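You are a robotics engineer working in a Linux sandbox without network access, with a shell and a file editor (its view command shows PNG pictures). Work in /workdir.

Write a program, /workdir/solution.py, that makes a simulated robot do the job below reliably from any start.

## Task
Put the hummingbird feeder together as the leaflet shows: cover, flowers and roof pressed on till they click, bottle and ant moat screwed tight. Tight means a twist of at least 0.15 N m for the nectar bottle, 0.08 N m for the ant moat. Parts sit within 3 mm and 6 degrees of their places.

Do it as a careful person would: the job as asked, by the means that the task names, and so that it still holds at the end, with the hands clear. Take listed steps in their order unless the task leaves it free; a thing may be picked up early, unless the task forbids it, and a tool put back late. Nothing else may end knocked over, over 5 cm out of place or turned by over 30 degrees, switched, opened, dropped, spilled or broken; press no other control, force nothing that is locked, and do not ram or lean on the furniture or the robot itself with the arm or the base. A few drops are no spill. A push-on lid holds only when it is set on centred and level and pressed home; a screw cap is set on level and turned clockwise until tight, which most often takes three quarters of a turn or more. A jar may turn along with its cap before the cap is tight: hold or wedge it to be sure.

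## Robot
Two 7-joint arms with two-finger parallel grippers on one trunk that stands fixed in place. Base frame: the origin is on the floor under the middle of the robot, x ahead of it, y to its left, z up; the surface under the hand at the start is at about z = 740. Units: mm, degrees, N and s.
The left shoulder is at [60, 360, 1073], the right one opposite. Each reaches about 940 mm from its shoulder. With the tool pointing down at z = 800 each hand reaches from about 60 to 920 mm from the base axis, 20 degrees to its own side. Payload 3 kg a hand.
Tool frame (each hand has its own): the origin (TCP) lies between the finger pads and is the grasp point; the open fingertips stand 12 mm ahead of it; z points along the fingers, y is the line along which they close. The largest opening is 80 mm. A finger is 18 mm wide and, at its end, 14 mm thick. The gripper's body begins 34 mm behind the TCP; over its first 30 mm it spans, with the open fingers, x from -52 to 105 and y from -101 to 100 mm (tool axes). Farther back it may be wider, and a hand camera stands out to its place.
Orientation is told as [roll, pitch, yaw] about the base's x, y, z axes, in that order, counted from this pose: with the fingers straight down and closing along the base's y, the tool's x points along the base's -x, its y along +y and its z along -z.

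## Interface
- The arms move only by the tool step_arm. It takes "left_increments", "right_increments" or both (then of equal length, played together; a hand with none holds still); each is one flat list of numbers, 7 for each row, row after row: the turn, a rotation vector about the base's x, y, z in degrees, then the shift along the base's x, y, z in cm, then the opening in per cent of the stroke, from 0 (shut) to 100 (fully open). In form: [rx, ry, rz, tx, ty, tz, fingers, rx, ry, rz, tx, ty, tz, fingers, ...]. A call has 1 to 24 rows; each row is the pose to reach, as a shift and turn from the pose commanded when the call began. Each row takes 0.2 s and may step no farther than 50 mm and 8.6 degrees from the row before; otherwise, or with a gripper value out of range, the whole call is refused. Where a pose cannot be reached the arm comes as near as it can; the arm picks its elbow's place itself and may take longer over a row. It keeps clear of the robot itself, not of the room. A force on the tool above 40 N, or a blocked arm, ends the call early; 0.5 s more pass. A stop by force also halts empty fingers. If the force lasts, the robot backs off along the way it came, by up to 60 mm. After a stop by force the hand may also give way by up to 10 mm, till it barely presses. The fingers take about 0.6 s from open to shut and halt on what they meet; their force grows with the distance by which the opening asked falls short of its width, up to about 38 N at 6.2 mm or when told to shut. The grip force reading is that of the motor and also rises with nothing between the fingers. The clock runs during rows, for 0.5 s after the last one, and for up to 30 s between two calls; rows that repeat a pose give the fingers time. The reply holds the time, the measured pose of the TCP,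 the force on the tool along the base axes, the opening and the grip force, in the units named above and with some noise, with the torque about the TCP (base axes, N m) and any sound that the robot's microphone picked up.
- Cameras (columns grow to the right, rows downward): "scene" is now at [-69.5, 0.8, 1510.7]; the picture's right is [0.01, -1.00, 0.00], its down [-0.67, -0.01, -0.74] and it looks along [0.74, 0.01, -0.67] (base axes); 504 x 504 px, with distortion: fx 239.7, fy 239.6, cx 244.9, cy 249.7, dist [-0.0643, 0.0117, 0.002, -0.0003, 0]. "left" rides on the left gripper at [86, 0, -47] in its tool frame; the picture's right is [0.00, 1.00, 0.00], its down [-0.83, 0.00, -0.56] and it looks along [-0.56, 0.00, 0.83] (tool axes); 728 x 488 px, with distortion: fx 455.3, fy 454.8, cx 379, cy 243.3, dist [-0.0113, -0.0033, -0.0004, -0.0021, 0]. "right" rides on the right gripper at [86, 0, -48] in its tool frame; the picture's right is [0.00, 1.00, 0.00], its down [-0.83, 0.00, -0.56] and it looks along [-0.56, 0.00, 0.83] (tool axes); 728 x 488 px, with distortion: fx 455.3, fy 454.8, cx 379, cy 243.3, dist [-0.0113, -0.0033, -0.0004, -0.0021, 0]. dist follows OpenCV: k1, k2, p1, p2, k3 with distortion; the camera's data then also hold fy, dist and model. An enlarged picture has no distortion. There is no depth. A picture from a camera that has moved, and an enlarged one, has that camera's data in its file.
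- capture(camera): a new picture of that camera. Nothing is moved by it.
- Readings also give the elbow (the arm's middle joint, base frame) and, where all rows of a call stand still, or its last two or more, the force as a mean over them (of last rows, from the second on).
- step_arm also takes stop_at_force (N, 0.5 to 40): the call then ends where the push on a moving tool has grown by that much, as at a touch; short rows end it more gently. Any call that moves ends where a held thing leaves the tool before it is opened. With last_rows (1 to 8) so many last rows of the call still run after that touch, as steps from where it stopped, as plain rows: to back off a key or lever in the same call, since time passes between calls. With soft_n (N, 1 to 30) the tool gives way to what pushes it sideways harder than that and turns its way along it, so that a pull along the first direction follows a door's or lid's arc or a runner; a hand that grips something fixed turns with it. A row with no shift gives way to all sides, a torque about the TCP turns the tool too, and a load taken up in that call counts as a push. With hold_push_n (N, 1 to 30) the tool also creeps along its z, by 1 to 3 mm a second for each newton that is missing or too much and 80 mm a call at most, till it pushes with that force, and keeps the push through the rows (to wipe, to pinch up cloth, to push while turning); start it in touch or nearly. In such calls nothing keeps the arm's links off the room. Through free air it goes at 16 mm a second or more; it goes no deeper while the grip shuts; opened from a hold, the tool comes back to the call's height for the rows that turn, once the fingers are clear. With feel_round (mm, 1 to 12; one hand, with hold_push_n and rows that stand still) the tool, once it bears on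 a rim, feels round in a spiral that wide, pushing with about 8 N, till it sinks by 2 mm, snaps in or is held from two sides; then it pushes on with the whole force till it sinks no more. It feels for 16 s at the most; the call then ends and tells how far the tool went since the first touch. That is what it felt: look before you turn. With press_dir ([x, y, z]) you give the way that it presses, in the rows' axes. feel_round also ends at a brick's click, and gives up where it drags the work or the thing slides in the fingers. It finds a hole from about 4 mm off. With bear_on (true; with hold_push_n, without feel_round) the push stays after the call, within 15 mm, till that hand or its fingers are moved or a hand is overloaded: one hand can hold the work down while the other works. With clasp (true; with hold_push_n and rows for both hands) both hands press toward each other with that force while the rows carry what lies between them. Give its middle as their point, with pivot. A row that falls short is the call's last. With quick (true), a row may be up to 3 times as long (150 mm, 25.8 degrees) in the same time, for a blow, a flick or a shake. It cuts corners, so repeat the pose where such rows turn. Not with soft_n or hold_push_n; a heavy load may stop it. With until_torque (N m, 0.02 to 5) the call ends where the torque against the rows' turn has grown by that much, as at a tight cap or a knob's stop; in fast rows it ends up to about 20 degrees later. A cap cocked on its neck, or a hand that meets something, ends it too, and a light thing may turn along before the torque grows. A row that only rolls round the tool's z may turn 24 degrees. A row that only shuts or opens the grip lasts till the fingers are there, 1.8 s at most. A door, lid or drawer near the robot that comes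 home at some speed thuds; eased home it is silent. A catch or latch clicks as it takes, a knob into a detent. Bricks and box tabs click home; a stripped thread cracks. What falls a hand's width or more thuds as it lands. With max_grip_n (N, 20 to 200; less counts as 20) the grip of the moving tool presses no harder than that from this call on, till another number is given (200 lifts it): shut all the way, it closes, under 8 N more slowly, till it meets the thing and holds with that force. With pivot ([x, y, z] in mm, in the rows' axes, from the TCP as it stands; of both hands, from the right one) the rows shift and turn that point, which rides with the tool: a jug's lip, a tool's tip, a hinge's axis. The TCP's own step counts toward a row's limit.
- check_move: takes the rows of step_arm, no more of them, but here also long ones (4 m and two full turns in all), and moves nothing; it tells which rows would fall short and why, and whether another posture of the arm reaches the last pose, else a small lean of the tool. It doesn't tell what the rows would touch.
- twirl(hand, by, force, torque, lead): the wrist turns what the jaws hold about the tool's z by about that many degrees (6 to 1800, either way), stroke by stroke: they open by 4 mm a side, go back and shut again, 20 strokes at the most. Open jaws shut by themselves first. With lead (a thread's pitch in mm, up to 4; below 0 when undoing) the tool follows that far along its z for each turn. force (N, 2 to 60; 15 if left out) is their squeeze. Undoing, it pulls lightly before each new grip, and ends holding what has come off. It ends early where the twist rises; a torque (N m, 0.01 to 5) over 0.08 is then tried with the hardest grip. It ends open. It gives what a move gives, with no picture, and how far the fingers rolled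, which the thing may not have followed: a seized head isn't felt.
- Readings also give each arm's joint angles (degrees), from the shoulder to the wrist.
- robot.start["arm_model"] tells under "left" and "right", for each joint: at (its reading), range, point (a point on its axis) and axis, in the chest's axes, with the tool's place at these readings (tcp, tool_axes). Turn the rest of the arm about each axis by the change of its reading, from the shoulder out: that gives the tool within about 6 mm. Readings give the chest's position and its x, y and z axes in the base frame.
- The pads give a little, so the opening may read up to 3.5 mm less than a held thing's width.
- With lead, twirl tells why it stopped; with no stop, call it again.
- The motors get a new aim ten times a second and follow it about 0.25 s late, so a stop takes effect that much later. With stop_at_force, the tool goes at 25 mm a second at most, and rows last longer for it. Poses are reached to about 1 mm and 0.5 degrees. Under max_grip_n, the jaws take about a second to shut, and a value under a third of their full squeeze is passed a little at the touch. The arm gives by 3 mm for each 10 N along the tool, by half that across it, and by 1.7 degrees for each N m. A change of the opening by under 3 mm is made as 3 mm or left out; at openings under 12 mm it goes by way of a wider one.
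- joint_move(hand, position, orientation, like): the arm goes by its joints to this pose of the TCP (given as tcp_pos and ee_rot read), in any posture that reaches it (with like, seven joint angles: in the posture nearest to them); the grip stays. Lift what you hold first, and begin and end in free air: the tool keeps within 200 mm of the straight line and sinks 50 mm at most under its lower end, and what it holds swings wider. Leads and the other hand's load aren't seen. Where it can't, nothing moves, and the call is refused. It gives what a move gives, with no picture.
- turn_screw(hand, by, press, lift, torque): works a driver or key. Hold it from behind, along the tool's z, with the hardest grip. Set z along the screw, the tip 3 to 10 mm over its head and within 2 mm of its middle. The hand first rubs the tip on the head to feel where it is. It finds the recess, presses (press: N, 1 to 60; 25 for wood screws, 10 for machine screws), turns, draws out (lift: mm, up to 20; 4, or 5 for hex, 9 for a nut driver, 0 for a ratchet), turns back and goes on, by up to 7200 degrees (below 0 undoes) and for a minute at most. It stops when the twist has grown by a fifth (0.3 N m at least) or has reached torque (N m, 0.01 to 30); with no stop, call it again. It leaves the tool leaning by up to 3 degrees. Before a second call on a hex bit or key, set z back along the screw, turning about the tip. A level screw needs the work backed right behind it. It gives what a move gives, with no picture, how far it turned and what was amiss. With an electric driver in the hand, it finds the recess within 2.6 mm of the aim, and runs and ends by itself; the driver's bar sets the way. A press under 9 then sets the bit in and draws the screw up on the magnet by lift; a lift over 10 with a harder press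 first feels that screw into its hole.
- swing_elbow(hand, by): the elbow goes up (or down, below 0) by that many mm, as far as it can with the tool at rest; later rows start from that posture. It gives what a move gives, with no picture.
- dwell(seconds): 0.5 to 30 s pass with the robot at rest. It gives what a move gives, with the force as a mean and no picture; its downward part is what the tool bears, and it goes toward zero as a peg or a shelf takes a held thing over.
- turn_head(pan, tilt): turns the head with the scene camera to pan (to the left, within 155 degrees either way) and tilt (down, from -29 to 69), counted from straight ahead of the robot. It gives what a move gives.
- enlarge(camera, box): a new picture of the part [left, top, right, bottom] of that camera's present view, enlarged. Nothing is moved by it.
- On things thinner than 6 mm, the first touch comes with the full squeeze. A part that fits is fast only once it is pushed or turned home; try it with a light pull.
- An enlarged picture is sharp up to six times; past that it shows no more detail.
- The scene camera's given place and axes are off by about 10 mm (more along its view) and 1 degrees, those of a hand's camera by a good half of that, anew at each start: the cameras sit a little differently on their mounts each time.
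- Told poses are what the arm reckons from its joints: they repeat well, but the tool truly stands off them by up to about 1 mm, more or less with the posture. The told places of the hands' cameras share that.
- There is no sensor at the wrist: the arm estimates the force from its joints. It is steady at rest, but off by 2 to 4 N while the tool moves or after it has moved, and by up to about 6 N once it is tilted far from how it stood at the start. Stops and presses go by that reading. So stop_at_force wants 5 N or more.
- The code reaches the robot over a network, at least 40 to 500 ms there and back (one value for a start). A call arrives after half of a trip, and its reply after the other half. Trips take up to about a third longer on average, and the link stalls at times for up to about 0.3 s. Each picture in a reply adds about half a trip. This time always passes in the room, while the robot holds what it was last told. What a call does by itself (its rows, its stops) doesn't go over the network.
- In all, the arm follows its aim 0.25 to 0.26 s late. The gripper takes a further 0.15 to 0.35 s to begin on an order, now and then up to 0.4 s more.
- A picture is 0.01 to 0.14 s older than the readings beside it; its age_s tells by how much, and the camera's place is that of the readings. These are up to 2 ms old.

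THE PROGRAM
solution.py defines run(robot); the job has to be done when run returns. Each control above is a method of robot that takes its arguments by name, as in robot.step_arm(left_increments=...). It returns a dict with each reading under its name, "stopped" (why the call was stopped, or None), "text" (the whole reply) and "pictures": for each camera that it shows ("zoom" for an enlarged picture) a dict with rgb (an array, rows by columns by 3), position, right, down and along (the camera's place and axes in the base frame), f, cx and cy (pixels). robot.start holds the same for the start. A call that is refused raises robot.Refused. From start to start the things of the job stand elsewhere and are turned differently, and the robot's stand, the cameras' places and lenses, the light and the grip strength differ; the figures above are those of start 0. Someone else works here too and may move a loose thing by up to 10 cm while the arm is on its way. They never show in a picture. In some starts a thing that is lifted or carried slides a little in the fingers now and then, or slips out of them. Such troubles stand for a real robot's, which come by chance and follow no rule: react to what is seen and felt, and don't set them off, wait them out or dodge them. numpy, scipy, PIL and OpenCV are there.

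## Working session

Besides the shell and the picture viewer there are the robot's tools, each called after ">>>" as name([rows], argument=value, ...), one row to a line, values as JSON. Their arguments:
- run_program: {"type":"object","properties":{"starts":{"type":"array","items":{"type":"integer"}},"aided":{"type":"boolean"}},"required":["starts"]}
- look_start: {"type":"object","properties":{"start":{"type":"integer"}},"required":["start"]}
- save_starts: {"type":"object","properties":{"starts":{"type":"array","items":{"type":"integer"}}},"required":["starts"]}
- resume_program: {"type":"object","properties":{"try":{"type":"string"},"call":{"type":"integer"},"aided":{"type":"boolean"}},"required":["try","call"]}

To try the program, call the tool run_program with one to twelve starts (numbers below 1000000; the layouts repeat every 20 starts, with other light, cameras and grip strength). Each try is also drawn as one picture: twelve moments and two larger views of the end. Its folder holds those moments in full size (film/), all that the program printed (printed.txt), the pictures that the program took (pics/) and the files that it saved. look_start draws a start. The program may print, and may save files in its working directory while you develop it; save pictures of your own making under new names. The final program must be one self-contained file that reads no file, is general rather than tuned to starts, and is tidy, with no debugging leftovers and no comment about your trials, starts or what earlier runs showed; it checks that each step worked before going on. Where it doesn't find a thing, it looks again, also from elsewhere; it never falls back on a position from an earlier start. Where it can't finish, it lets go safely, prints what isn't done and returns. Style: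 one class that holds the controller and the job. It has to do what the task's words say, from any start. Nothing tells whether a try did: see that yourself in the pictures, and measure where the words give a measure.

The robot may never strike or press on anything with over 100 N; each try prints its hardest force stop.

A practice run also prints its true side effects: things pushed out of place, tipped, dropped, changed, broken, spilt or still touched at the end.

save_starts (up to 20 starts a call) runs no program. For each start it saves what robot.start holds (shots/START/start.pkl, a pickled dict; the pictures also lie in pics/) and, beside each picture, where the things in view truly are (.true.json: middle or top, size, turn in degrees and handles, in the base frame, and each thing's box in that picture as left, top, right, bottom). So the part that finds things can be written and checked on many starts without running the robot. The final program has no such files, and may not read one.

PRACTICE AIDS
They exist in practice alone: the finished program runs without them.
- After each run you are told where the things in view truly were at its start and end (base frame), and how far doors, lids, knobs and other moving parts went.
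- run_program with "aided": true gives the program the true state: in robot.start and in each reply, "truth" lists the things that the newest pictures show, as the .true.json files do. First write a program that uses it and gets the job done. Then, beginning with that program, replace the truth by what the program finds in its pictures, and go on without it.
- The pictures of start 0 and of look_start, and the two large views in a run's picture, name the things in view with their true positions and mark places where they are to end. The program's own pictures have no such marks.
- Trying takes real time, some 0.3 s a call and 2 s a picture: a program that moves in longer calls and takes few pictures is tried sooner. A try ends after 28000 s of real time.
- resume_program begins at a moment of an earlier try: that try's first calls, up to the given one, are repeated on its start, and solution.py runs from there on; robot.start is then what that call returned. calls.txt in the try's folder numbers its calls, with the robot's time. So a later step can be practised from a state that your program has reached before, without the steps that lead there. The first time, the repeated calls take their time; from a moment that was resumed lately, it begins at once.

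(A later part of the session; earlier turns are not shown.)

```bash
cd /workdir && cat dev/build.sh dev/rp.py dev/sum.sh dev/f.sh dev/resume.sh dev/sub.py; ls dev runs; cat dev/debug*.py 2>/dev/null | head -120
```

```text
#!/bin/bash
cd /workdir; cat src/[a-e]_*.py > solution.py
[ "$1" = final ] || cat dev/debug.py >> solution.py
python3 -c "
import ast;ast.parse(open('/workdir/solution.py').read())"; wc -l solution.py
import pickle, glob, sys, time, os
for _f in sorted(glob.glob('/workdir/src/[a-e]_*.py')): exec(compile(open(_f).read(), _f, 'exec'))
np.set_printoptions(suppress=True, linewidth=220, precision=1)
NAME = {'basin': 'feeder basin', 'ring': 'perch ring', 'washer': 'neck washer', 'cover': 'feeder cover', 'crown': 'feeder cover', 'flower': 'feeder flower', 'bottle': 'nectar bottle', 'roof': 'copper roof', 'moat': 'ant moat', 'flower tray': 'flower tray', 'perch tray': 'perch tray', 'leaflet': 'feeder leaflet'}
HH = {'basin': 34, 'ring': 11, 'washer': 5, 'cover': 36, 'crown': 36, 'flower': 24, 'bottle': 128, 'roof': 46, 'moat': 62, 'flower tray': 22, 'perch tray': 16, 'leaflet': 266}
def rdir(run): return glob.glob('/workdir/runs/%s' % run.replace('_', '_start', 1) if 'start' not in run else run)[0]
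def load(run, n):
    d = pickle.load(open('%s/v/%03d.pkl' % (rdir(run), n), 'rb')); d['pic']['rgb'] = cv2.imdecode(d['pic']['rgb'], 1); return d
def job(run, n):
    d = load(run, n); st = d['state']; j = FeederAssembly.__new__(FeederAssembly); j.work = None; j.things = []
    for k, v in st.items():
        if k != 'things': setattr(j, k, v)
    j.leads = []; j.flowers = st.get('flowers', 5 - len(st.get('ports', ())))
    for e in st['things']:
        t = body(e['kind'], e['pose']); t.fitted = e['fitted']; t.merit = e['merit']; j.things.append(t)
        if e['work']: j.work = t
        if t.kind == 'cover': t.shape = COVERS[j.flowers]
    if not hasattr(j, 'wanted'): j.wanted = {k: t.count for k, t in THINGS.items()}; j.misses = []
    j.tool = lambda hand=None: d['tool']
    j.readings = {j.hand + '_grip_width': d['width']}
    if run[:3] <= '023':
        M = pickle.load(open('/workdir/dev/mounts.pkl', 'rb')); j.mounts = {h: M[run, h] for h in SHOULDER}
    v = make_view(d['pic'], d['tool'], j.mounts[j.hand], d['width']); v.rgb = d['pic']['rgb']; v.tool = d['tool']; v.truth = d['truth']
    return j, v
def err(t, truth):
    c = [o for o in truth if o['name'] == NAME.get(t.kind)]
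    if not c: return None, None
    p = carried(t.pose, UP * HH[t.kind] / 2 + (66 * (t.kind == 'leaflet'), 0, 0)); o = min(c, key=lambda o: length(p - o['centre']))
    return p - o['centre'], o
def desc(t, truth=()):
    s = '%s %s T%.1f y%.0f m%.2f' % (t.kind, t.pose[:3, 3], tilt_of(t.pose), bearing(t.pose[:3, 0]), t.merit)
    e, o = err(t, truth)
    return s + (' ERR %s trueT%d y%d' % (e, o['tilt'], o['yaw']) if o else '')
def draw(v, things, label=''):
    im = v.rgb.copy(); im[v.free == 0] //= 2
    for t in things:
        for x, y in project(v, contour(t, v)[0])[0]:
            if 0 < x < 728 and 0 < y < 488: cv2.circle(im, (int(x * 8), int(y * 8)), 7, (0, 255, 0), -1, cv2.LINE_AA, 3)
    cv2.putText(im, label, (5, 22), 0, .7, (255, 255, 255), 2)
    return im
def sheet(ims, cols=2, sc=1.0):
    ims = [cv2.resize(i, None, fx=sc, fy=sc, interpolation=cv2.INTER_AREA) for i in ims]
    ims += [0 * ims[0]] * (-len(ims) % cols)
    cv2.imwrite('/workdir/pics/a.png', np.vstack([np.hstack(ims[k:k + cols]) for k in range(0, len(ims), cols)])[..., ::-1])
def looks(run, key):
    """numbers of the LOOKs that are followed by a log line containing key"""
    out, n = [], None
    for l in open(rdir(run) + '/log.txt'):
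        if ' LOOK ' in l: n = int(l.split('LOOK')[1].split()[0])
        elif key in l and n not in out: out.append(n)
    return out
#!/bin/bash
# dev/sum.sh NNN : short summary of each try of a run
for d in /workdir/runs/$1_start*; do echo "## $(basename $d): $(tail -1 $d/log.txt | cut -c1-14) $(grep -o 'cpu[0-9]*' $d/log.txt | tail -1) $(tail -1 $d/printed.txt | cut -c1-80)"
grep -E "RAISE|JOINTS|pop|thud|crack|Traceback" $d/log.txt | grep -v "bear " | sed -E "s/ +/ /g; s/RuntimeError//; s/ F \[.* w [0-9.]*//" | cut -c1-130 | head -${2:-8}; done
f () 
{ 
    awk -v a=$2 -v b=$3 '{c=substr($2,2)+0; if(c>=a&&c<=b)print}' runs/$1/log.txt | grep -vE "$4" | sed -E 's/ M \[[^]]*\]//; s/ +/ /g; s/change.*//; s/stop_at_force/saf/' | cut -c1-${5:-170}
}
#!/bin/bash
# dev/resume.sh RUN_DIR CALL : builds solution.py that goes on from the step that began at that call
cd /workdir; dev/build.sh
python3 - "$1" "$2" <<'P'
import sys,base64
b=open('runs/%s/v/state_c%s.pkl'%(sys.argv[1],sys.argv[2]),'rb').read()
open('solution.py','a').write('\nimport base64\nRESUME=_pickle.loads(base64.b64decode(%r))\n'%base64.b64encode(b))
P
def sub(p, pairs):
    s=open('/workdir/'+p).read()
    for a,b in pairs:
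        assert s.count(a)==1,(p,a,s.count(a))
        s=s.replace(a,b)
    open('/workdir/'+p,'w').write(s)
dev:
ba.py
ba2.py
base.py
build.sh
calib.py
cam17_basin.npy
cam17_cover.npy
col.py
collect.py
data.py
debug.py
dims.py
e1.py
e10.py
e11.py
e12.py
e13.py
e2.py
e3.py
e4.py
e5.py
e6.py
e7.py
e8.py
e9.py
f.sh
fl.pkl
last.sh
meas.py
mont.py
mounts.pkl
obs.pkl
off.py
prof.py
recal.py
resume.sh
rp.py
sub.py
sum.sh
t1.py
t2.py
t_disc.py
t_held.py
t_lean.py
top.py
wide.py
x1.py

runs:
002_start0
003_start0
004_start0
005_start3
006_start17
007_start17
008_start17
009_start17
010_start17
011_start17
012_start17
013_start17
014_start17
015_start17
016_start17
017_start17
018_start10
018_start11
018_start16
018_start2
019_start24
019_start27
019_start28
019_start32
019_start35
019_start39
020_start0
020_start17
021_start0
021_start10
021_start17
021_start4
022_start0
022_start10
022_start4
023_start0
023_start10
023_start11
023_start4
024_start11
025_start0
025_start10
025_start11
025_start17
025_start2
025_start4
026_start0
027_start0
028_start1
028_start12
028_start3
028_start5
028_start6
028_start7
028_start8
028_start9


# ---- development logging
import time as _time, pickle as _pickle, traceback as _tb, functools as _ft, os as _os
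np.set_printoptions(suppress=True, linewidth=220, precision=1)
_LOG = open('log.txt', 'w'); _S = SimpleNamespace(job=None, n=0, calls=0, view=None, depth=0, truth=[], t0=_time.process_time())
_os.makedirs('v', exist_ok=True)
_NAME = {'basin': 'feeder basin', 'ring': 'perch ring', 'washer': 'neck washer', 'cover': 'feeder cover', 'crown': 'feeder cover', 'flower': 'feeder flower', 'bottle': 'nectar bottle', 'roof': 'copper roof', 'moat': 'ant moat'}
_H = {'basin': 34, 'ring': 11, 'washer': 5, 'cover': 36, 'crown': 36, 'flower': 24, 'bottle': 128, 'roof': 46, 'moat': 62}
def _log(*a):
    print('%6.1f c%d' % (_S.job.readings['time'], _S.calls), ' ' * _S.depth, *a, file=_LOG, flush=True)
def _desc(t):
    s = '%s %s T%.1f y%.0f m%.2f' % (t.kind, t.pose[:3, 3], tilt_of(t.pose), bearing(t.pose[:3, 0]), t.merit)
    c = [o for o in _S.truth if o['name'] == _NAME.get(t.kind)]
    if c:
        p = carried(t.pose, UP * _H[t.kind] / 2); o = min(c, key=lambda o: length(p - o['centre']))
        s += ' ERR %s trueT%d y%d' % (p - o['centre'], o['tilt'], o['yaw'])
    return s
def _flush():
    if _S.view is None: return
    v, rgb, n = _S.view; _S.view = None
    im = rgb.copy(); im[v.free == 0] //= 2
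    for t in _S.job.things:
        px = project(v, middle(t))[0]
        if not (-300 < px[0] < 1000 and -300 < px[1] < 800): continue
        for x, y in project(v, contour(t, v, _S.job.around_of(t) if t.kind in PARTS else [])[0])[0]:
            if 0 < x < 728 and 0 < y < 488: cv2.circle(im, (int(x * 8), int(y * 8)), 5, (0, 255, 0) if t is not _S.job.work else (0, 255, 255), -1, cv2.LINE_AA, 3)
    cv2.putText(im, str(n), (5, 22), 0, .8, (255, 255, 255), 2)
    cv2.imwrite('v/%03d.jpg' % n, im[..., ::-1], [1, 88])
def _state(j):
    cp = lambda t: dict(kind=t.kind, work=t is j.work, pose=t.pose.copy(), fitted=t.fitted, merit=t.merit)
    return dict(things=[cp(t) for t in j.things], leads=[cp(t) for t in j.leads], **{k: _pickle.loads(_pickle.dumps(v)) for k, v in vars(j).items() if k not in ('robot', 'readings', 'things', 'work', 'leads', 'carry_out')})
_call = FeederAssembly.call
def _call2(self, control, **kw):
    _flush()
    r = _call(self, control, **kw); _S.calls += 1; h = self.hand
    t = r.get('truth')
    if t: _S.truth = t['things'] if isinstance(t, dict) else t
    if t and self.grip is not None and control == 'step_arm':
        w = self.work; c = [o for o in _S.truth if o['name'] == _NAME[w.kind]]; tool = self.tool()
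        if c:
            o = min(c, key=lambda o: length(tool[:3, 3] - o['centre'])); p = carried(inverse(tool), o['centre'])
            if getattr(_S, 'w', None) is not w or length(p - _S.p) > 1.6 or abs(o['tilt'] - _S.tl) > 1.5:
                _log('INHAND', w.kind, 'true', p, 'believed', carried(inverse(self.grip), UP * _H[w.kind] / 2), 'tilt', o['tilt'], 'slant%.0f z%.0f' % (slant_of(tool), tool[2, 3])); _S.w, _S.p, _S.tl = w, p, o['tilt']
    _S.reply = r
    if control == 'step_arm':
        o = {k: v for k, v in kw.items() if 'incr' not in k}
        extra = [l[:260] for l in r['text'].split('\n') if not l.startswith(('left_', 'right_', 'time', 'chest', 'head', 'left joints', 'right joints', 'stops so', 'truth'))]
        if o or extra or len(kw[h + '_increments']) == 7 or (self.work and self.work.fitted and self.grip is not None and len(kw[h + '_increments']) > 30):
            _log('ARM', h, o, r[h + '_tcp_pos'], r[h + '_ee_rot'], 'F', r[h + '_wrist_force'], 'M', r[h + '_moment'], 'w', r[h + '_grip_width'], [e.replace('the force on the tool changed by as much as was asked; the commanded pose now lies on the row\'s line, as far along as the tool got', 'touch') for e in extra])
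        j = r[h + '_joint angles']
        if abs(j[6] + 45) > 152 or abs(j[4]) > 150 or j[5] < -20 or j[5] > 168 or j[3] > 168: _log('JOINTS', j)
    return r
FeederAssembly.call = _call2
_look = FeederAssembly.look
def _look2(self):
    v = _look(self); _S.n += 1; pic = _S.reply['pictures']['zoom']
    _S.view = v, pic['rgb'], _S.n
    _pickle.dump(dict(pic={**pic, 'rgb': cv2.imencode('.png', pic['rgb'])[1]}, tool=self.tool(), width=self.readings[self.hand + '_grip_width'], truth=_S.truth, state=_state(self)), open('v/%03d.pkl' % _S.n, 'wb'))
    _log('LOOK', _S.n, self.hand, self.tool()[:3, 3], 'tw%.0f sl%.0f' % (twist_of(self.hand, self.tool()), slant_of(self.tool())), 'j7', self.readings[self.hand + '_joint angles'][6], 'cpu%.0f' % (_time.process_time() - _S.t0))
    return v
FeederAssembly.look = _look2
def _wrap(name, after=None, before=None):
    f = getattr(FeederAssembly, name)
    def g(self, *a, **k):
        if before: before(self, *a)
        _S.depth += 1
        try: r = f(self, *a, **k)
        except Exception as e:
            if not getattr(e, 'logged', 0): _log('RAISE', name, repr(e)); e.logged = 1
            if not isinstance(e, RuntimeError): _tb.print_exc(file=_LOG)
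            raise
        finally: _S.depth -= 1
        if after: after(self, r, *a)
        return r
    setattr(FeederAssembly, name, g)
def _step(s, step, *a):
    _log('=====', step.__name__, *a); _pickle.dump(_state(s), open('v/state_c%d.pkl' % _S.calls, 'wb'))
_wrap('carry_out', before=_step)
_wrap('observe', lambda s, r, t, *a: _log('observe', r, _desc(t)))
_wrap('discover', lambda s, r, *a: [_log('new', _desc(t)) for t in s.things if id(t) not in _S.old], lambda s, *a: setattr(_S, 'old', [id(t) for t in s.things]))
_wrap('calibrate', lambda s, r, t: _log('mount', s.mounts[s.hand][:3, 3], _desc(t)))
_wrap('locate_feeder', lambda s, r, k, *a: _log('feeder', r, _desc(s.fitted(k)), 'merit %.2f' % _S.last.merit))
_wrap('locate_held', lambda s, r, *a: _log('held', r, 'm%.2f' % _S.last.merit, _desc(s.work), 'change', (_S.g @ inverse(s.grip))[:3, 3], turn_between(np.eye(4), _S.g @ inverse(s.grip))), lambda s, *a: setattr(_S, 'g', s.grip) or setattr(_S, 'g', s.grip))
_wrap('plan_pick', lambda s, r, *a: _log('plan', r.hand, _desc(r.thing), 'cost%.1f open%.0f slant%.0f pitch%.0f gz%.1f tw%.0f' % (r.cost, r.opening, slant_of(r.tool), slant_of(r.grip), r.grip[2, 3], twist_of(r.hand, r.tool))))
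_wrap('measure', lambda s, r, *a: _log('measure', r, (_S.last.pose - s.seat(s.work.kind))[:3, 3], _desc(_S.last)))
_wrap('free_spot', lambda s, r, *a: _log('site', r))
_wrap('forget', lambda s, r, t: _log('FORGET', _desc(t)))
_wrap('deliver', lambda s, r, *a: _log('delivered', _desc(s.work), 'over seat', (s.work.pose - s.seat(s.work.kind))[:3, 3]))
for _n in ('inspect', 'hover', 'fetch', 'put_down', 'recover', 'search', 'click', 'move', 'take_hold'): _wrap(_n)
_wrap('bear', lambda s, r, rest, f: _log('bear', f, 'd', (s.tool() - rest)[:3, 3], 'F', _S.reply[s.hand + '_wrist_force'], 'M', _S.reply[s.hand + '_moment'], _S.reply.get('heard') or ''))
_wrap('search_feeder', lambda s, r, k, t: _log('search_feeder', [_desc(t) for t in s.things if t.kind == k]))
_recognise = recognise
def recognise(*a, **k):
    _S.last = _recognise(*a, **k); return _S.last
def run(robot):
    if 'RESUME' in globals(): robot.start['pictures'] = {h: dict(rgb=np.zeros((488, 728, 3)), right=(1, 0, 0), down=(0, 1, 0), along=(0, 0, 1), position=(0, 0, 0)) for h in SHOULDER}
    j = _S.job = FeederAssembly(robot)
    try: RESUME
    except NameError: j.run()
    else:
        st = RESUME
        for k, v in st.items():
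            if k not in ('things', 'leads'): setattr(j, k, v)
        for key in ('things', 'leads'):
            for d in st[key]:
                t = body(d['kind'], d['pose']); t.fitted = d['fitted']; t.merit = d['merit']; getattr(j, key).append(t)
                if t.kind == 'cover': t.shape = COVERS[j.flowers]
                if d['work']: j.work = t
        skip = [sum(t.fitted and t is not j.work for t in j.things) + j.flowers]
        _co = j.carry_out
        def co(step, *a):
            skip[0] -= 1
            return True if skip[0] >= 0 else _co(step, *a)
        j.carry_out = co
        j.run()
    finally: _flush()
```

```bash
cd /workdir && . dev/f.sh; for r in 025_start0 025_start4 025_start11 025_start17 025_start2 025_start10 028_start6 028_start9 028_start12 028_start7; do echo "## $r"; awk '/===== lay_in washer/{p=1} /===== screw_on bottle/{p=0} p' runs/$r/log.txt | grep -E "observe|ARM|INHAND|held|deliver|measure|RAISE" | sed -E 's/ M \[[^]]*\]//; s/ +/ /g; s/change.*//; s/stop_at_force/saf/' | cut -c1-160 | head -16; done
```

```text
## 025_start0
 420.3 c200 observe True washer [662. 364.1 752.3] T0.0 y0 m0.78 ERR [-0. 0.1 0.8] trueT0 y-78
 420.3 c200 observe True roof [784.5 388.5 746. ] T0.0 y-0 m0.82 ERR [ 0.5 -0.5 0. ] trueT0 y-78
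 420.3 c200 observe True perch tray [710.2 475.1 740.1] T0.0 y11 m0.76
 422.5 c202 observe True washer [661.6 364. 752.7] T0.0 y0 m0.75 ERR [-0.4 -0. 1.2] trueT0 y-78
 426.7 c204 ARM left {'saf': 7} [661.4, 364.2, 767.0] [0.1, 0.0, 0.1] F [-1.4, 0.7, 0.5] w 41.7 []
 428.1 c205 ARM left {} [661.4, 364.3, 767.1] [0.1, -0.1, 0.1] F [-1.2, 0.8, 0.7] w 23.9 []
 429.7 c206 INHAND washer true [ 0.3 -0.3 13. ] believed [-0.3 -0. 12. ] tilt 0 slant0 z797
 432.8 c208 held True m0.59 washer [454.1 120.1 853.1] T0.2 y-74 m0.75 ERR [0.1 0.1 0.6] trueT0 y-152 
 439.5 c211 ARM left {'saf': 7} [454.9, 122.6, 816.8] [0.2, -0.1, -74.6] F [-2.7, 0.0, 1.7] w 23.9 ['stopped in row 10 (left hand): touch']
 439.5 c211 delivered washer [455.1 122.2 801.6] T0.1 y-74 m0.75 ERR [1.1 0.2 0.1] trueT0 y-152 over seat [ 0.1 0. 19.1]
 440.7 c212 ARM left {} [454.9, 122.5, 816.8] [0.2, -0.1, -74.6] F [-2.6, 0.0, 1.4] w 32.9 []
 443.5 c215 measure True [ 0.4 -0.7 -1.4] washer [455.6 121.5 781.1] T1.0 y4 m0.78 ERR [ 1.6 -0.5 -1.4] trueT0 y-152
 452.1 c218 observe True bottle [ 771.2 -175.7 744.9] T0.0 y-0 m0.73 ERR [-0.8 -0.7 0.9] trueT0 y-96
 452.1 c218 observe True leaflet [928.6 113.4 740. ] T0.0 y9 m0.82
 452.1 c218 observe True flower tray [ 715.9 -134.2 740.4] T0.0 y-6 m0.76
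 454.9 c220 observe True bottle [ 771.2 -176.2 744.6] T0.0 y-0 m0.70 ERR [-0.8 -1.2 0.6] trueT0 y-96
## 025_start4
 536.0 c198 observe True washer [666.5 385.8 754.2] T0.0 y-0 m0.76 ERR [-1.5 -0.2 2.7] trueT0 y-91
 536.0 c198 observe True roof [791.8 383.3 747.2] T0.0 y0 m0.83 ERR [-1.2 -0.7 1.2] trueT0 y-91
 536.0 c198 observe True perch tray [737.5 484.3 740.5] T0.0 y-1 m0.62
 539.1 c200 observe True washer [666.4 385.4 754.3] T0.0 y-0 m0.72 ERR [-1.6 -0.6 2.8] trueT0 y-91
 544.5 c202 ARM left {'saf': 7} [666.7, 386.0, 769.1] [0.0, 0.0, -36.2] F [-0.2, 0.6, 0.8] w 42.0 []
 546.0 c203 ARM left {} [666.7, 385.9, 769.1] [0.0, 0.0, -36.2] F [-0.2, 0.6, 0.7] w 23.2 []
 548.0 c204 INHAND washer true [-0.8 0.7 45.6] believed [-0. 0. 12.4] tilt 0 slant0 z800
 551.4 c205 INHAND washer true [249.9 257.6 114.2] believed [-0. 0. 12.4] tilt 0 slant0 z869
 551.4 c206 held False m0.04 washer [464.8 90.2 853.7] T0.1 y-42 m0.72 ERR [-203.2 -295.8 102.2] trueT0 y-91 
 551.4 c206 RAISE hover RuntimeError('the washer has slipped out')
 553.6 c207 ARM left {} [465.0, 90.6, 868.5] [0.0, -0.1, -78.5] F [0.5, -0.1, 0.8] w 42.0 []
 575.3 c217 observe True washer [666.5 385.4 754.4] T0.0 y-0 m0.79 ERR [-1.5 -0.6 2.9] trueT0 y-91
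 575.3 c217 observe True roof [792.4 383.3 746.3] T0.0 y0 m0.83 ERR [-0.6 -0.7 0.3] trueT0 y-91
 575.3 c217 observe True perch tray [737.5 484. 740.7] T0.0 y-1 m0.68
 578.3 c219 observe True washer [667.1 385.2 754.2] T0.0 y-0 m0.73 ERR [-0.9 -0.8 2.7] trueT0 y-91
 583.7 c221 ARM left {'saf': 7} [667.0, 385.2, 768.8] [-0.2, -0.1, -0.1] F [0.2, 0.3, 1.0] w 42.0 []
## 025_start11
 433.1 c197 observe True washer [633.1 519.3 753.3] T0.0 y-0 m0.78 ERR [-0.9 0.3 1.8] trueT0 y-106
 433.1 c197 observe True roof [753.9 483.9 745.8] T0.0 y0 m0.79 ERR [-0.1 -0.1 -0.2] trueT0 y-106
 433.1 c197 observe True perch tray [727.7 595.3 740.2] T0.0 y-16 m0.81
 435.1 c199 observe True washer [633.2 519.1 752.8] T0.0 y-0 m0.73 ERR [-0.8 0.1 1.3] trueT0 y-106
 439.1 c201 ARM left {'saf': 7} [633.2, 519.2, 767.5] [0.0, -0.1, -18.1] F [-0.1, -0.2, -0.3] w 42.2 []
 440.3 c202 ARM left {} [633.2, 519.2, 767.5] [0.0, -0.1, -17.6] F [-0.2, -1.1, -0.9] w 24.4 []
 441.9 c203 INHAND washer true [-1.3 0. 13. ] believed [ 0.1 -0. 11.9] tilt 0 slant0 z798
 445.2 c205 held True m0.55 washer [452.6 60.3 852.7] T0.5 y-62 m0.73 ERR [-0.4 1.3 0.2] trueT1 y-168 
 451.4 c208 ARM left {'saf': 7} [452.8, 61.6, 816.4] [0.0, 0.0, -79.7] F [-0.9, 1.1, 5.1] w 24.4 []
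 451.4 c208 delivered washer [452.8 61.5 800.8] T0.1 y-62 m0.73 ERR [-0.2 1.5 0.3] trueT0 y-168 over seat [ 0.5 -0. 18.3]
 453.0 c209 ARM left {} [452.9, 61.6, 816.4] [0.0, 0.0, -79.5] F [0.0, 0.6, 0.4] w 32.4 []
 455.7 c212 measure True [ 0.7 -1. -1.6] washer [452.9 60.5 780.9] T4.6 y22 m0.69 ERR [ 0.1 0.5 -1.6] trueT0 y-168
 464.8 c215 observe True bottle [773.7 -71.3 746.3] T0.0 y-0 m0.75 ERR [-1.3 -2.3 2.3] trueT0 y-96
 464.8 c215 observe True flower tray [718.8 -28.5 740.6] T0.0 y-6 m0.71
 467.6 c217 observe True bottle [774.9 -70.7 744.8] T0.0 y-0 m0.68 ERR [-0.1 -1.7 0.8] trueT0 y-96
 472.0 c219 ARM right {'saf': 7} [774.9, -70.6, 857.6] [0.1, 0.0, 72.2] F [1.2, -0.2, 1.3] w 74.0 []
## 025_start17
 425.4 c195 observe True washer [520.7 373.7 752.5] T0.0 y0 m0.78 ERR [-0.3 0.7 1. ] trueT0 y-98
 425.4 c195 observe True roof [644.5 355.3 745.4] T0.0 y-0 m0.73 ERR [-0.5 -0.7 -0.6] trueT0 y-98
 425.4 c195 observe True perch tray [603.8 461.9 740. ] T0.0 y-8 m0.80
 427.8 c197 observe True washer [520.9 373.8 752.3] T0.0 y0 m0.75 ERR [-0.1 0.8 0.8] trueT0 y-98
 432.2 c199 ARM left {'saf': 7} [521.2, 373.0, 766.4] [-0.2, -0.5, -17.8] F [0.2, -0.1, 2.2] w 41.7 []
 433.6 c200 ARM left {} [520.7, 373.2, 766.5] [-0.2, -0.5, -17.8] F [0.6, -0.3, 1.3] w 22.0 ['stopped in row 1 (left hand): the held thing left the tool; the co
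 435.2 c201 INHAND washer true [ 0.5 0.4 11.5] believed [ 0.1 0. 11.7] tilt 0 slant1 z796
 437.7 c203 held True m0.48 washer [434.6 167.4 853.3] T0.3 y-54 m0.75 ERR [-0.4 -0.6 -0.2] trueT0 y-151 
 444.3 c206 INHAND washer true [ 0.4 0.1 11.5] believed [-0. 0.1 12.5] tilt 2 slant1 z816
 444.3 c206 ARM left {'saf': 7} [434.0, 169.7, 816.5] [0.0, -0.7, -73.6] F [0.5, 0.3, 1.1] w 22.0 ['stopped in row 9 (left hand): touch']
 444.3 c206 delivered washer [434.2 169.6 801.5] T0.3 y-56 m0.75 ERR [ 0.1 -0.4 -1. ] trueT2 y-153 over seat [ 0.4 0.5 19.1]
 445.5 c207 ARM left {} [434.0, 169.7, 816.5] [0.0, -0.7, -73.6] F [0.5, 0.4, 1.0] w 32.1 []
 448.4 c210 measure True [ 0.1 0.7 -0.9] washer [434.1 169.9 781.6] T1.1 y11 m0.69 ERR [ 0. -0.1 -0.9] trueT0 y-153
 456.8 c213 observe True bottle [ 677. -162.7 744.9] T0.0 y-0 m0.81 ERR [ 0. -1.7 0.9] trueT0 y-90
 456.8 c213 observe True flower tray [ 617.8 -127.1 740.4] T0.0 y0 m0.74
 459.8 c215 observe True bottle [ 676.9 -162.4 744.6] T0.0 y0 m0.72 ERR [-0.1 -1.4 0.6] trueT0 y-90
## 025_start2
 420.8 c193 observe True washer [526. 450.1 752.3] T0.0 y-0 m0.79 ERR [-1. -0.9 0.8] trueT0 y-89
 420.8 c193 observe True roof [651. 450.4 746.2] T0.0 y-0 m0.87 ERR [-1. -1.6 0.2] trueT0 y-89
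 420.8 c193 observe True perch tray [595.5 549.7 740.1] T0.0 y-0 m0.72
 423.1 c195 observe True washer [525.4 449.9 752.2] T0.0 y-0 m0.79 ERR [-1.6 -1.1 0.7] trueT0 y-89
 427.2 c197 ARM left {'saf': 7} [525.8, 450.6, 767.4] [-0.1, 0.0, -17.8] F [-1.5, 0.4, -0.1] w 42.2 []
 428.2 c198 ARM left {} [525.8, 450.6, 767.5] [-0.1, 0.0, -17.8] F [-1.5, 0.4, 0.0] w 24.3 []
 429.7 c199 INHAND washer true [-1.1 0.9 13.2] believed [-0.1 0. 12.8] tilt 1 slant0 z798
 432.1 c201 held True m0.64 washer [433. 209.9 852.4] T0.3 y-52 m0.79 ERR [-1. -0.1 -1.1] trueT1 y-145 
 438.6 c204 ARM left {'saf': 7} [431.8, 211.4, 816.1] [-0.3, 0.2, -69.9] F [-1.2, -0.4, 1.7] w 24.3 ['stopped in row 9 (left hand): touch']
 438.6 c204 delivered washer [431.8 211.2 800.2] T0.2 y-52 m0.79 ERR [-1.2 0.2 -0.3] trueT1 y-145 over seat [ 0.2 0.6 17.7]
 439.6 c205 ARM left {} [431.8, 211.5, 816.1] [-0.3, 0.2, -69.9] F [-1.1, -0.3, 1.4] w 32.3 []
 442.3 c208 measure True [ 0. 0.5 -0.8] washer [431.5 210.8 781.7] T1.1 y26 m0.74 ERR [-1.5 -0.1 -0.8] trueT0 y-145
 447.7 c210 observe True bottle [ 667.5 -107.5 744.5] T0.0 y0 m0.79 ERR [-0.5 1.5 0.5] trueT0 y-88
 447.7 c210 observe True flower tray [606.3 -74.8 740.3] T0.0 y2 m0.55
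 450.7 c212 observe True bottle [ 667.9 -107.2 744.3] T0.0 y0 m0.77 ERR [-0.1 1.8 0.3] trueT0 y-88
 455.1 c214 ARM left {'saf': 7} [668.2, -107.2, 857.9] [0.1, -0.1, -92.7] F [0.0, 0.8, 0.6] w 73.6 []
## 025_start10
 510.6 c210 observe True washer [620.4 369.8 753.4] T0.0 y-0 m0.71 ERR [-1.6 -0.2 1.9] trueT0 y-86
 510.6 c210 observe True roof [745.6 378. 746.1] T0.0 y-0 m0.82 ERR [-1.4 -1. 0.1] trueT0 y-86
 510.6 c210 observe True perch tray [683.6 473.3 740.2] T0.0 y4 m0.81
 513.2 c212 observe True washer [619.9 369.8 752.9] T0.0 y0 m0.69 ERR [-2.1 -0.2 1.4] trueT0 y-86
 517.8 c214 ARM left {'saf': 7} [620.3, 369.6, 767.7] [-0.1, 0.1, -18.2] F [1.2, -0.2, 0.4] w 42.9 []
 518.9 c215 ARM left {} [620.3, 369.6, 767.8] [-0.1, 0.1, -18.2] F [1.1, -0.2, 0.4] w 23.2 []
 519.4 c216 INHAND washer true [-3.8 0.6 13.8] believed [ 0.2 0. 12.2] tilt 0 slant0 z768
 519.4 c216 ARM left {} [620.2, 369.6, 767.8] [-0.1, 0.1, -18.2] F [1.1, -0.3, 0.2] w 23.2 ['stopped in row 1 (left hand): the held thing left the tool; the com
 519.4 c216 RAISE move RuntimeError('the arm was stopped on its way')
 521.1 c217 INHAND washer true [-3.8 0.6 54. ] believed [ 0.2 0. 12.2] tilt 0 slant0 z808
 523.8 c218 INHAND washer true [205. 235.2 115.1] believed [ 0.2 0. 12.2] tilt 0 slant0 z868
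 523.8 c219 held False m0.08 washer [435.3 120.4 853.7] T0.1 y-60 m0.69 ERR [-188.7 -248.6 102.2] trueT0 y-93 
 523.8 c219 RAISE hover RuntimeError('the washer has slipped out')
 525.5 c220 ARM left {} [435.8, 120.3, 868.2] [0.0, 0.2, -78.2] F [0.5, 0.4, -0.1] w 42.3 []
 544.4 c230 observe True washer [622.1 368.4 752.9] T0.0 y-0 m0.76 ERR [-1.9 -0.6 1.4] trueT0 y-93
 544.4 c230 observe True roof [745.9 377.7 746. ] T0.0 y-0 m0.80 ERR [-1.1 -1.3 -0. ] trueT0 y-86
## 028_start6
 500.3 c245 observe True washer [549.6 315. 752.6] T0.0 y2 m0.72 ERR [-1.4 -0. 1.1] trueT0 y-75
 500.3 c245 observe True roof [671.1 346.9 745.1] T0.0 y-0 m0.79 ERR [-0.9 -1.1 -0.9] trueT0 y-75
 500.3 c245 observe True perch tray [591.3 428.7 740. ] T0.0 y15 m0.84
 502.6 c247 observe True washer [549.9 315.1 752.5] T0.0 y2 m0.70 ERR [-1.1 0.1 1. ] trueT0 y-75
 506.9 c249 ARM left {'saf': 7} [549.8, 314.8, 766.8] [0.1, 0.2, 2.3] F [2.9, 0.7, 0.0] w 42.2 []
 509.3 c250 ARM left {'saf': 7} [549.7, 315.0, 760.3] [0.1, 0.2, 2.3] F [2.6, 0.8, -0.2] w 42.2 []
 511.4 c252 ARM left {} [549.6, 315.1, 760.4] [0.1, 0.2, 2.5] F [2.1, 1.1, 0.0] w 24.0 []
 511.4 c253 held False m0.34 washer [549.8 315.1 747.4] T0.0 y2 m0.70 ERR [-1.2 0.1 -5.1] trueT0 y-73 
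 511.4 c254 held True m0.36 washer [549.8 315.2 747.5] T0.1 y3 m0.70 ERR [-1.2 0.2 -5. ] trueT0 y-73 
 513.1 c255 INHAND washer true [-0.6 -0.1 7.6] believed [-0.2 0. 10.4] tilt 0 slant0 z785
 513.1 c255 ARM left {} [548.4, 313.1, 784.6] [0.1, 0.1, 1.4] F [1.5, -0.3, -0.4] w 18.5 ['stopped in row 3 (left hand): the held thing left the tool; the comma
 513.1 c255 RAISE move RuntimeError('the arm was stopped on its way')
 514.2 c256 ARM left {} [548.5, 313.0, 784.6] [0.1, 0.1, 1.3] F [1.6, -0.4, -0.4] w 42.0 []
 522.6 c261 observe False washer [800.8 240. 756.4] T33.6 y172 m0.81 ERR [253.2 -73.1 4.5] trueT0 y-74
 522.6 c261 RAISE fetch RuntimeError('the washer is not where it was seen')
 537.9 c268 observe True washer [549.3 313.4 753.4] T0.0 y-148 m0.74 ERR [0.3 0.4 1.9] trueT0 y-74
## 028_start9
 431.1 c215 observe True washer [610. 390.4 753.5] T0.0 y-0 m0.80 ERR [-1. -0.6 2. ] trueT0 y-87
 431.1 c215 observe True roof [735.8 396.6 746.1] T0.0 y0 m0.82 ERR [ 0.8 -1.4 0.1] trueT0 y-87
 431.1 c215 observe True perch tray [674.3 492.7 740.3] T0.0 y3 m0.68
 433.1 c217 observe True washer [609.3 390.6 752.8] T0.0 y0 m0.78 ERR [-1.7 -0.4 1.3] trueT0 y-87
 437.3 c219 ARM left {'saf': 7} [609.5, 390.2, 767.9] [0.0, 0.1, -18.0] F [0.1, 0.4, 0.7] w 42.2 []
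 439.7 c220 ARM left {'saf': 7} [609.1, 389.8, 762.1] [0.0, 0.1, -18.0] F [1.6, 0.0, 1.3] w 42.2 []
 442.3 c222 ARM left {} [608.9, 389.7, 763.1] [0.1, 0.0, -17.4] F [0.1, 2.0, 3.5] w 21.0 ['stopped in row 1 (left hand): the held thing left the tool; the comma
 442.3 c223 held True m0.59 washer [609.4 389.4 750. ] T0.5 y-0 m0.78 ERR [ 2.4 -1.5 -2.5] trueT0 y-93 
 444.7 c224 INHAND washer true [ 1.9 0.9 39. ] believed [-0.6 -0.1 10.6] tilt 0 slant0 z793
 444.7 c225 held False m0.13 washer [609.1 389.2 779.9] T0.6 y-0 m0.78 ERR [ 2. -1.7 28.4] trueT0 y-92 
 444.7 c225 RAISE fetch RuntimeError('the fingers did not get the washer')
 444.7 c226 held False m0.13 washer [609.1 389.2 779.9] T0.6 y-0 m0.78 ERR [ 2. -1.7 28.4] trueT0 y-92 
 446.3 c227 ARM left {} [608.5, 389.6, 792.9] [0.1, -0.1, -17.4] F [-1.0, -0.5, 0.9] w 41.9 []
 453.3 c232 observe True washer [605.2 390.6 753.9] T0.0 y43 m0.82 ERR [-1.8 -0.4 2.4] trueT0 y-92
 453.3 c232 observe False roof [735.8 396.6 746.1] T0.0 y0 m0.82 ERR [ 7.8 39.6 0.1] trueT0 y-106
 453.3 c232 observe False perch tray [674.3 492.7 740.3] T0.0 y3 m0.68
## 028_start12
 498.2 c206 observe True washer [545.9 503.9 752.1] T0.0 y-0 m0.79 ERR [-0.1 0.9 0.6] trueT0 y-95
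 498.2 c206 observe True roof [670.8 493.4 745.3] T0.0 y-0 m0.83 ERR [-0.2 0.4 -0.7] trueT0 y-95
 498.2 c206 observe True perch tray [623.1 596.6 740. ] T0.0 y-5 m0.79
 501.1 c208 observe True washer [546.2 502.8 751.9] T0.0 y-0 m0.77 ERR [ 0.2 -0.2 0.4] trueT0 y-95
 506.3 c210 ARM left {'saf': 7} [546.0, 503.7, 766.9] [0.1, 0.0, 0.9] F [0.4, -0.7, -0.4] w 42.9 []
 509.0 c211 ARM left {'saf': 7} [546.3, 503.5, 761.6] [0.1, 0.0, 0.9] F [0.8, 0.5, 0.2] w 42.9 []
 511.9 c213 ARM left {} [546.4, 503.5, 762.6] [0.1, 0.0, 0.9] F [1.1, 0.1, -1.0] w 23.8 []
 511.9 c214 held True m0.56 washer [546.1 503.5 751.4] T0.1 y1 m0.77 ERR [ 0.2 0.5 -0.1] trueT0 y-95 
 514.5 c215 INHAND washer true [-0.1 -0.8 8.4] believed [ 0.2 -0. 8.7] tilt 0 slant0 z792
 514.5 c216 held True m0.55 washer [545.8 503.8 781.1] T0.0 y1 m0.77 ERR [-0.2 0.8 -0.4] trueT0 y-95 
 518.0 c219 held True m0.54 washer [429.9 226.3 859.6] T0.4 y-63 m0.77 ERR [-0.1 0.3 -0.9] trueT0 y-158 
 518.0 c219 held True m0.55 washer [430. 226.2 859.5] T0.4 y-63 m0.77 ERR [-0.1 0.2 -1. ] trueT0 y-158 
 526.8 c222 ARM left {'saf': 7} [429.0, 227.4, 816.5] [0.2, -0.2, -60.1] F [0.9, -0.1, 0.2] w 23.8 ['stopped in row 10 (left hand): touch']
 528.5 c223 ARM left {'saf': 7} [429.4, 227.6, 816.5] [0.0, 0.2, -60.4] F [-0.3, -1.1, 0.2] w 23.8 ['stopped in row 4 (left hand): touch']
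 528.5 c224 held True m0.68 washer [429.5 227.5 805.1] T0.2 y-61 m0.77 ERR [ 0.5 0.5 -1.4] trueT0 y-156 
 528.5 c224 delivered washer [429.5 227.5 805.1] T0.2 y-61 m0.77 ERR [ 0.5 0.5 -1.4] trueT0 y-156 over seat [ 0.1 0.1 22.6]
## 028_start7
 498.0 c215 observe True washer [566.3 341.2 753. ] T0.0 y0 m0.79 ERR [-0.7 0.2 1.5] trueT0 y-83
 498.0 c215 observe True roof [690.8 354.5 746.3] T0.0 y-0 m0.86 ERR [-0.2 -0.5 0.3] trueT0 y-83
 498.0 c215 observe True perch tray [625.3 447.4 740.2] T0.0 y6 m0.77
 500.7 c217 observe True washer [566.2 341.7 752.5] T0.0 y-0 m0.78 ERR [-0.8 0.7 1. ] trueT0 y-83
 505.5 c219 ARM left {'saf': 7} [566.2, 341.3, 767.7] [-0.1, -0.3, -18.7] F [-1.2, -1.4, -0.1] w 42.6 []
 508.1 c220 ARM left {'saf': 7} [566.5, 341.2, 762.0] [-0.1, -0.2, -18.7] F [-0.6, -0.5, -0.8] w 42.6 []
 510.7 c222 ARM left {} [566.3, 341.1, 763.4] [-0.1, -0.2, -18.7] F [0.2, -0.8, -0.3] w 23.7 []
 510.7 c223 held True m0.61 washer [566.2 341.2 748.4] T0.2 y-1 m0.78 ERR [ 3.2 -1.8 -4.1] trueT0 y-95 
 513.0 c224 INHAND washer true [3.9 1.1 9. ] believed [ 0.1 0. 12.5] tilt 0 slant0 z794
 513.0 c225 held True m0.47 washer [566.2 340.7 778.7] T0.3 y-1 m0.78 ERR [ 3.3 -2.3 -3.8] trueT0 y-95 
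 516.2 c228 held True m0.46 washer [430.9 159.1 860.6] T0.8 y-54 m0.78 ERR [ 0.8 -3.9 -2.9] trueT1 y-148 
 516.2 c228 held True m0.40 washer [430.8 159.2 861. ] T1.5 y-54 m0.78 ERR [ 0.8 -3.7 -2.5] trueT1 y-148 
 524.3 c231 ARM left {'saf': 7} [431.3, 160.1, 816.6] [-0.4, 0.5, -71.5] F [-0.7, 0.1, 0.1] w 23.7 ['stopped in row 11 (left hand): touch']
 524.3 c232 held True m0.57 washer [431.1 160.4 801.6] T0.1 y-53 m0.78 ERR [ 0.1 -3.6 -3.9] trueT1 y-147 
 524.3 c232 delivered washer [431.1 160.4 801.6] T0.1 y-53 m0.78 ERR [ 0.1 -3.6 -3.9] trueT1 y-147 over seat [ 0.1 -0.2 19.1]
 526.1 c233 ARM left {} [431.4, 160.1, 816.6] [-0.4, 0.5, -71.5] F [-0.8, 0.0, 0.4] w 31.7 []
```

```bash
cd /workdir && grep -h -B2 "JOINTS" runs/02[58]_start*/log.txt | grep -E "JOINTS|LOOK|ARM" | sed -E 's/ +/ /g' | cut -c1-150 | head -30; grep -n "on_level" src/*.py; grep -h "out of reach" runs/02[58]_start*/log.txt | cut -c1-330 | head
```

```text
 506.8 c235 ARM left {'hold_push_n': 28} [433.0, 210.7, 904.7] [0.0, 0.2, 167.0] F [-3.9, 1.6, 26.6] M [0.01, 0.44, 0.01] w 56.0 []
 508.9 c237 ARM left {} [430.7, 211.2, 909.9] [-0.1, 0.2, 166.9] F [-1.1, -0.4, 1.4] M [0.07, 0.01, -0.14] w 73.9 []
 510.7 c238 JOINTS [144.3, 31.0, -120.2, 152.2, 35.3, 50.1, -197.2]
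 531.8 c245 ARM left {'hold_push_n': 28} [428.9, 213.3, 903.4] [0.0, -0.2, -83.7] F [-5.8, -0.4, 29.8] M [-0.1, 0.13, 0.0] w 56.0 []
 534.9 c246 ARM left {'hold_push_n': 28} [430.2, 212.1, 902.2] [0.1, 0.2, 167.3] F [-3.6, -0.3, 24.6] M [-0.08, 0.17, 0.02] w 56.0 []
 534.9 c246 JOINTS [127.9, 28.7, -100.0, 153.3, 45.6, 41.5, -203.4]
 535.9 c247 JOINTS [130.9, 27.2, -103.1, 153.9, 42.9, 40.9, -201.4]
 537.3 c248 ARM left {} [427.8, 212.3, 906.1] [0.1, 0.2, 167.3] F [-2.3, -1.0, 1.0] M [0.26, -0.19, -0.01] w 73.9 []
 537.3 c248 JOINTS [130.9, 27.2, -103.0, 154.0, 42.9, 40.9, -201.4]
 539.0 c249 JOINTS [139.8, 35.8, -115.5, 152.4, 41.5, 52.8, -201.4]
 559.7 c256 ARM left {'hold_push_n': 28} [426.2, 213.5, 901.6] [-0.1, -0.3, -83.6] F [-3.0, 0.6, 27.7] M [0.07, 0.16, 0.09] w 55.7 []
 562.9 c257 ARM left {'hold_push_n': 28} [427.2, 212.4, 900.4] [0.1, 0.3, 167.1] F [-2.2, -0.5, 29.0] M [0.07, 0.22, 0.09] w 55.7 []
 562.9 c257 JOINTS [125.5, 36.9, -96.9, 152.7, 54.5, 47.1, -209.4]
 563.8 c258 JOINTS [128.5, 32.9, -99.9, 153.6, 49.8, 44.6, -206.2]
 565.0 c259 ARM left {} [425.1, 212.8, 905.0] [0.1, 0.2, 167.1] F [0.3, -0.5, -1.0] M [0.0, 0.04, -0.04] w 73.6 []
 565.0 c259 JOINTS [128.6, 33.0, -100.2, 153.6, 49.7, 44.7, -206.2]
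 567.0 c260 JOINTS [138.6, 37.9, -114.2, 152.5, 43.9, 54.1, -203.2]
 587.6 c267 ARM left {'hold_push_n': 28} [425.2, 213.6, 899.2] [-0.1, -0.3, -83.7] F [-3.0, -0.4, 28.1] M [0.16, 0.17, 0.06] w 55.0 []
 590.8 c268 ARM left {'hold_push_n': 28} [426.8, 212.6, 897.8] [0.0, 0.3, 167.8] F [0.6, 1.3, 25.8] M [0.01, -0.08, 0.26] w 55.0 []
 590.8 c268 JOINTS [125.1, 36.9, -96.2, 152.8, 54.9, 46.8, -208.8]
 591.8 c269 JOINTS [128.2, 32.6, -99.6, 153.7, 49.7, 44.4, -206.4]
 592.9 c270 ARM left {} [423.8, 213.1, 903.0] [0.2, -0.1, 166.8] F [-1.2, -0.6, 0.4] M [0.21, 0.04, 0.02] w 73.9 []
 592.9 c270 JOINTS [128.4, 32.7, -99.8, 153.7, 49.6, 44.6, -206.4]
 594.7 c271 JOINTS [138.4, 37.5, -114.1, 152.5, 43.7, 54.6, -204.5]
 523.5 c248 JOINTS [27.7, -41.9, -30.2, 169.3, -32.2, 38.1, -48.3]
 506.3 c243 ARM left {} [311.3, 204.0, 960.5] [16.9, 2.5, -97.4] F [0.7, 0.4, 0.9] M [-0.04, 0.02, -0.01] w 41.7 ['left hand out of reach, approached 
 506.3 c243 JOINTS [-18.2, -98.8, 75.4, 173.7, 79.8, 83.6, -109.7]
 507.9 c244 JOINTS [-17.1, -89.7, 62.7, 171.7, 65.7, 76.8, -107.7]
src/c_vision.py:81:def on_level(view, pixels, height):
 506.3 c243     ARM left {} [311.3, 204.0, 960.5] [16.9, 2.5, -97.4] F [0.7, 0.4, 0.9] M [-0.04, 0.02, -0.01] w 41.7 ['left hand out of reach, approached as far as the arm can: row 11 (row 11: joint 2, 4 at its end (1 is at the shoulder); short by 28.0 mm and 7.0 degrees)']
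```

```bash
cd /workdir && . dev/f.sh; grep -n "=====" runs/028_start6/log.txt | head -12; awk '/RAISE deliver/{print NR}' runs/028_start6/log.txt; grep -E "feeder (True|False) cover" runs/028_start6/log.txt | sed -E 's/ +/ /g' | cut -c1-130 | head -22
```

```text
1:   0.0 c0  ===== stand_basin basin
69: 134.5 c47  ===== lay_in ring
94: 172.6 c65  ===== press_on cover
121: 205.1 c86  ===== plug_in flower
192: 321.2 c157  ===== plug_in flower
213: 355.8 c174  ===== plug_in flower
237: 396.3 c192  ===== plug_in flower
266: 442.6 c217  ===== plug_in flower
298: 490.8 c242  ===== lay_in washer
362: 567.5 c290  ===== screw_on bottle
489: 811.6 c411  ===== press_on roof
517: 854.4 c436  ===== screw_on moat
170
 205.1 c86 feeder True cover [440.7 110.8 768. ] T0.1 y-42 m0.82 ERR [-0.3 0.8 -0. ] trueT0 y-95 merit 0.78
 225.4 c96 feeder True cover [440.9 111.3 768. ] T0.0 y35 m0.82 ERR [-0.1 1.3 -0. ] trueT0 y-95 merit 0.68
 309.7 c150 feeder True cover [442.8 110.4 768. ] T0.0 y30 m0.82 ERR [-0.2 0.4 -0. ] trueT0 y-96 merit 0.72
 321.2 c157 feeder True cover [442.7 110.3 768. ] T0.0 y29 m0.82 ERR [-0.3 0.3 -0. ] trueT0 y-96 merit 0.73
 344.3 c167 feeder True cover [442.2 110.4 768. ] T0.0 y29 m0.82 ERR [-0.8 0.4 -0. ] trueT0 y-96 merit 0.69
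 355.8 c174 feeder True cover [442. 110.9 768. ] T0.0 y29 m0.82 ERR [-1. 0.9 -0. ] trueT0 y-96 merit 0.76
 384.5 c185 feeder True cover [443. 110.2 767.9] T0.0 y29 m0.82 ERR [ 0. 0.2 -0.1] trueT0 y-96 merit 0.73
 396.3 c192 feeder True cover [443.8 110.1 767.9] T0.0 y29 m0.82 ERR [-0.2 0.1 -0.1] trueT0 y-96 merit 0.79
 419.9 c203 feeder True cover [443.7 108.8 767.9] T0.0 y29 m0.82 ERR [-0.3 -1.2 -0.1] trueT0 y-96 merit 0.68
 431.6 c210 feeder True cover [443.2 109.1 767.9] T0.0 y30 m0.82 ERR [-0.8 -0.9 -0.1] trueT0 y-96 merit 0.66
 442.6 c217 feeder True cover [443.4 108.9 767.9] T0.0 y30 m0.82 ERR [-0.6 -1.1 -0.1] trueT0 y-96 merit 0.66
 467.4 c227 feeder True cover [444.6 109.6 767.9] T0.0 y30 m0.82 ERR [ 0.6 -0.4 -0.1] trueT0 y-96 merit 0.64
 478.6 c234 feeder True cover [444.5 109.7 767.9] T0.0 y30 m0.82 ERR [-0.5 -0.3 -0.1] trueT0 y-96 merit 0.62
 490.8 c242 feeder True cover [444.5 109.6 767.9] T0.0 y30 m0.82 ERR [-0.5 -0.4 -0.1] trueT0 y-96 merit 0.59
 555.4 c282 feeder True cover [444.3 110.6 767.9] T0.0 y30 m0.82 ERR [-0.7 0.6 -0.1] trueT0 y-96 merit 0.65
 567.5 c290 feeder True cover [444.4 110.8 767.9] T0.0 y30 m0.82 ERR [-0.6 0.8 -0.1] trueT0 y-96 merit 0.66
 590.1 c301 feeder True cover [443.6 110.3 767.9] T0.0 y30 m0.82 ERR [-1.4 0.3 -0.1] trueT0 y-96 merit 0.71
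 605.5 c309 feeder True cover [444.4 111.9 767.9] T0.0 y30 m0.82 ERR [-0.6 -0.1 -0.1] trueT0 y-96 merit 0.63
 605.5 c309 feeder True cover [444.4 111.9 767.9] T0.0 y30 m0.82 ERR [-0.6 -0.1 -0.1] trueT0 y-96 merit 0.65
 632.7 c322 feeder True cover [445.9 111.8 767.9] T0.0 y30 m0.82 ERR [-0.1 -0.2 -0.1] trueT0 y-95 merit 0.64
 632.7 c322 feeder True cover [445.9 111.8 767.9] T0.0 y30 m0.82 ERR [-0.1 -0.2 -0.1] trueT0 y-95 merit 0.67
 659.6 c335 feeder True cover [447. 111.5 767.9] T0.0 y28 m0.82 ERR [ 0. 0.5 -0.1] trueT0 y-97 merit 0.64
```

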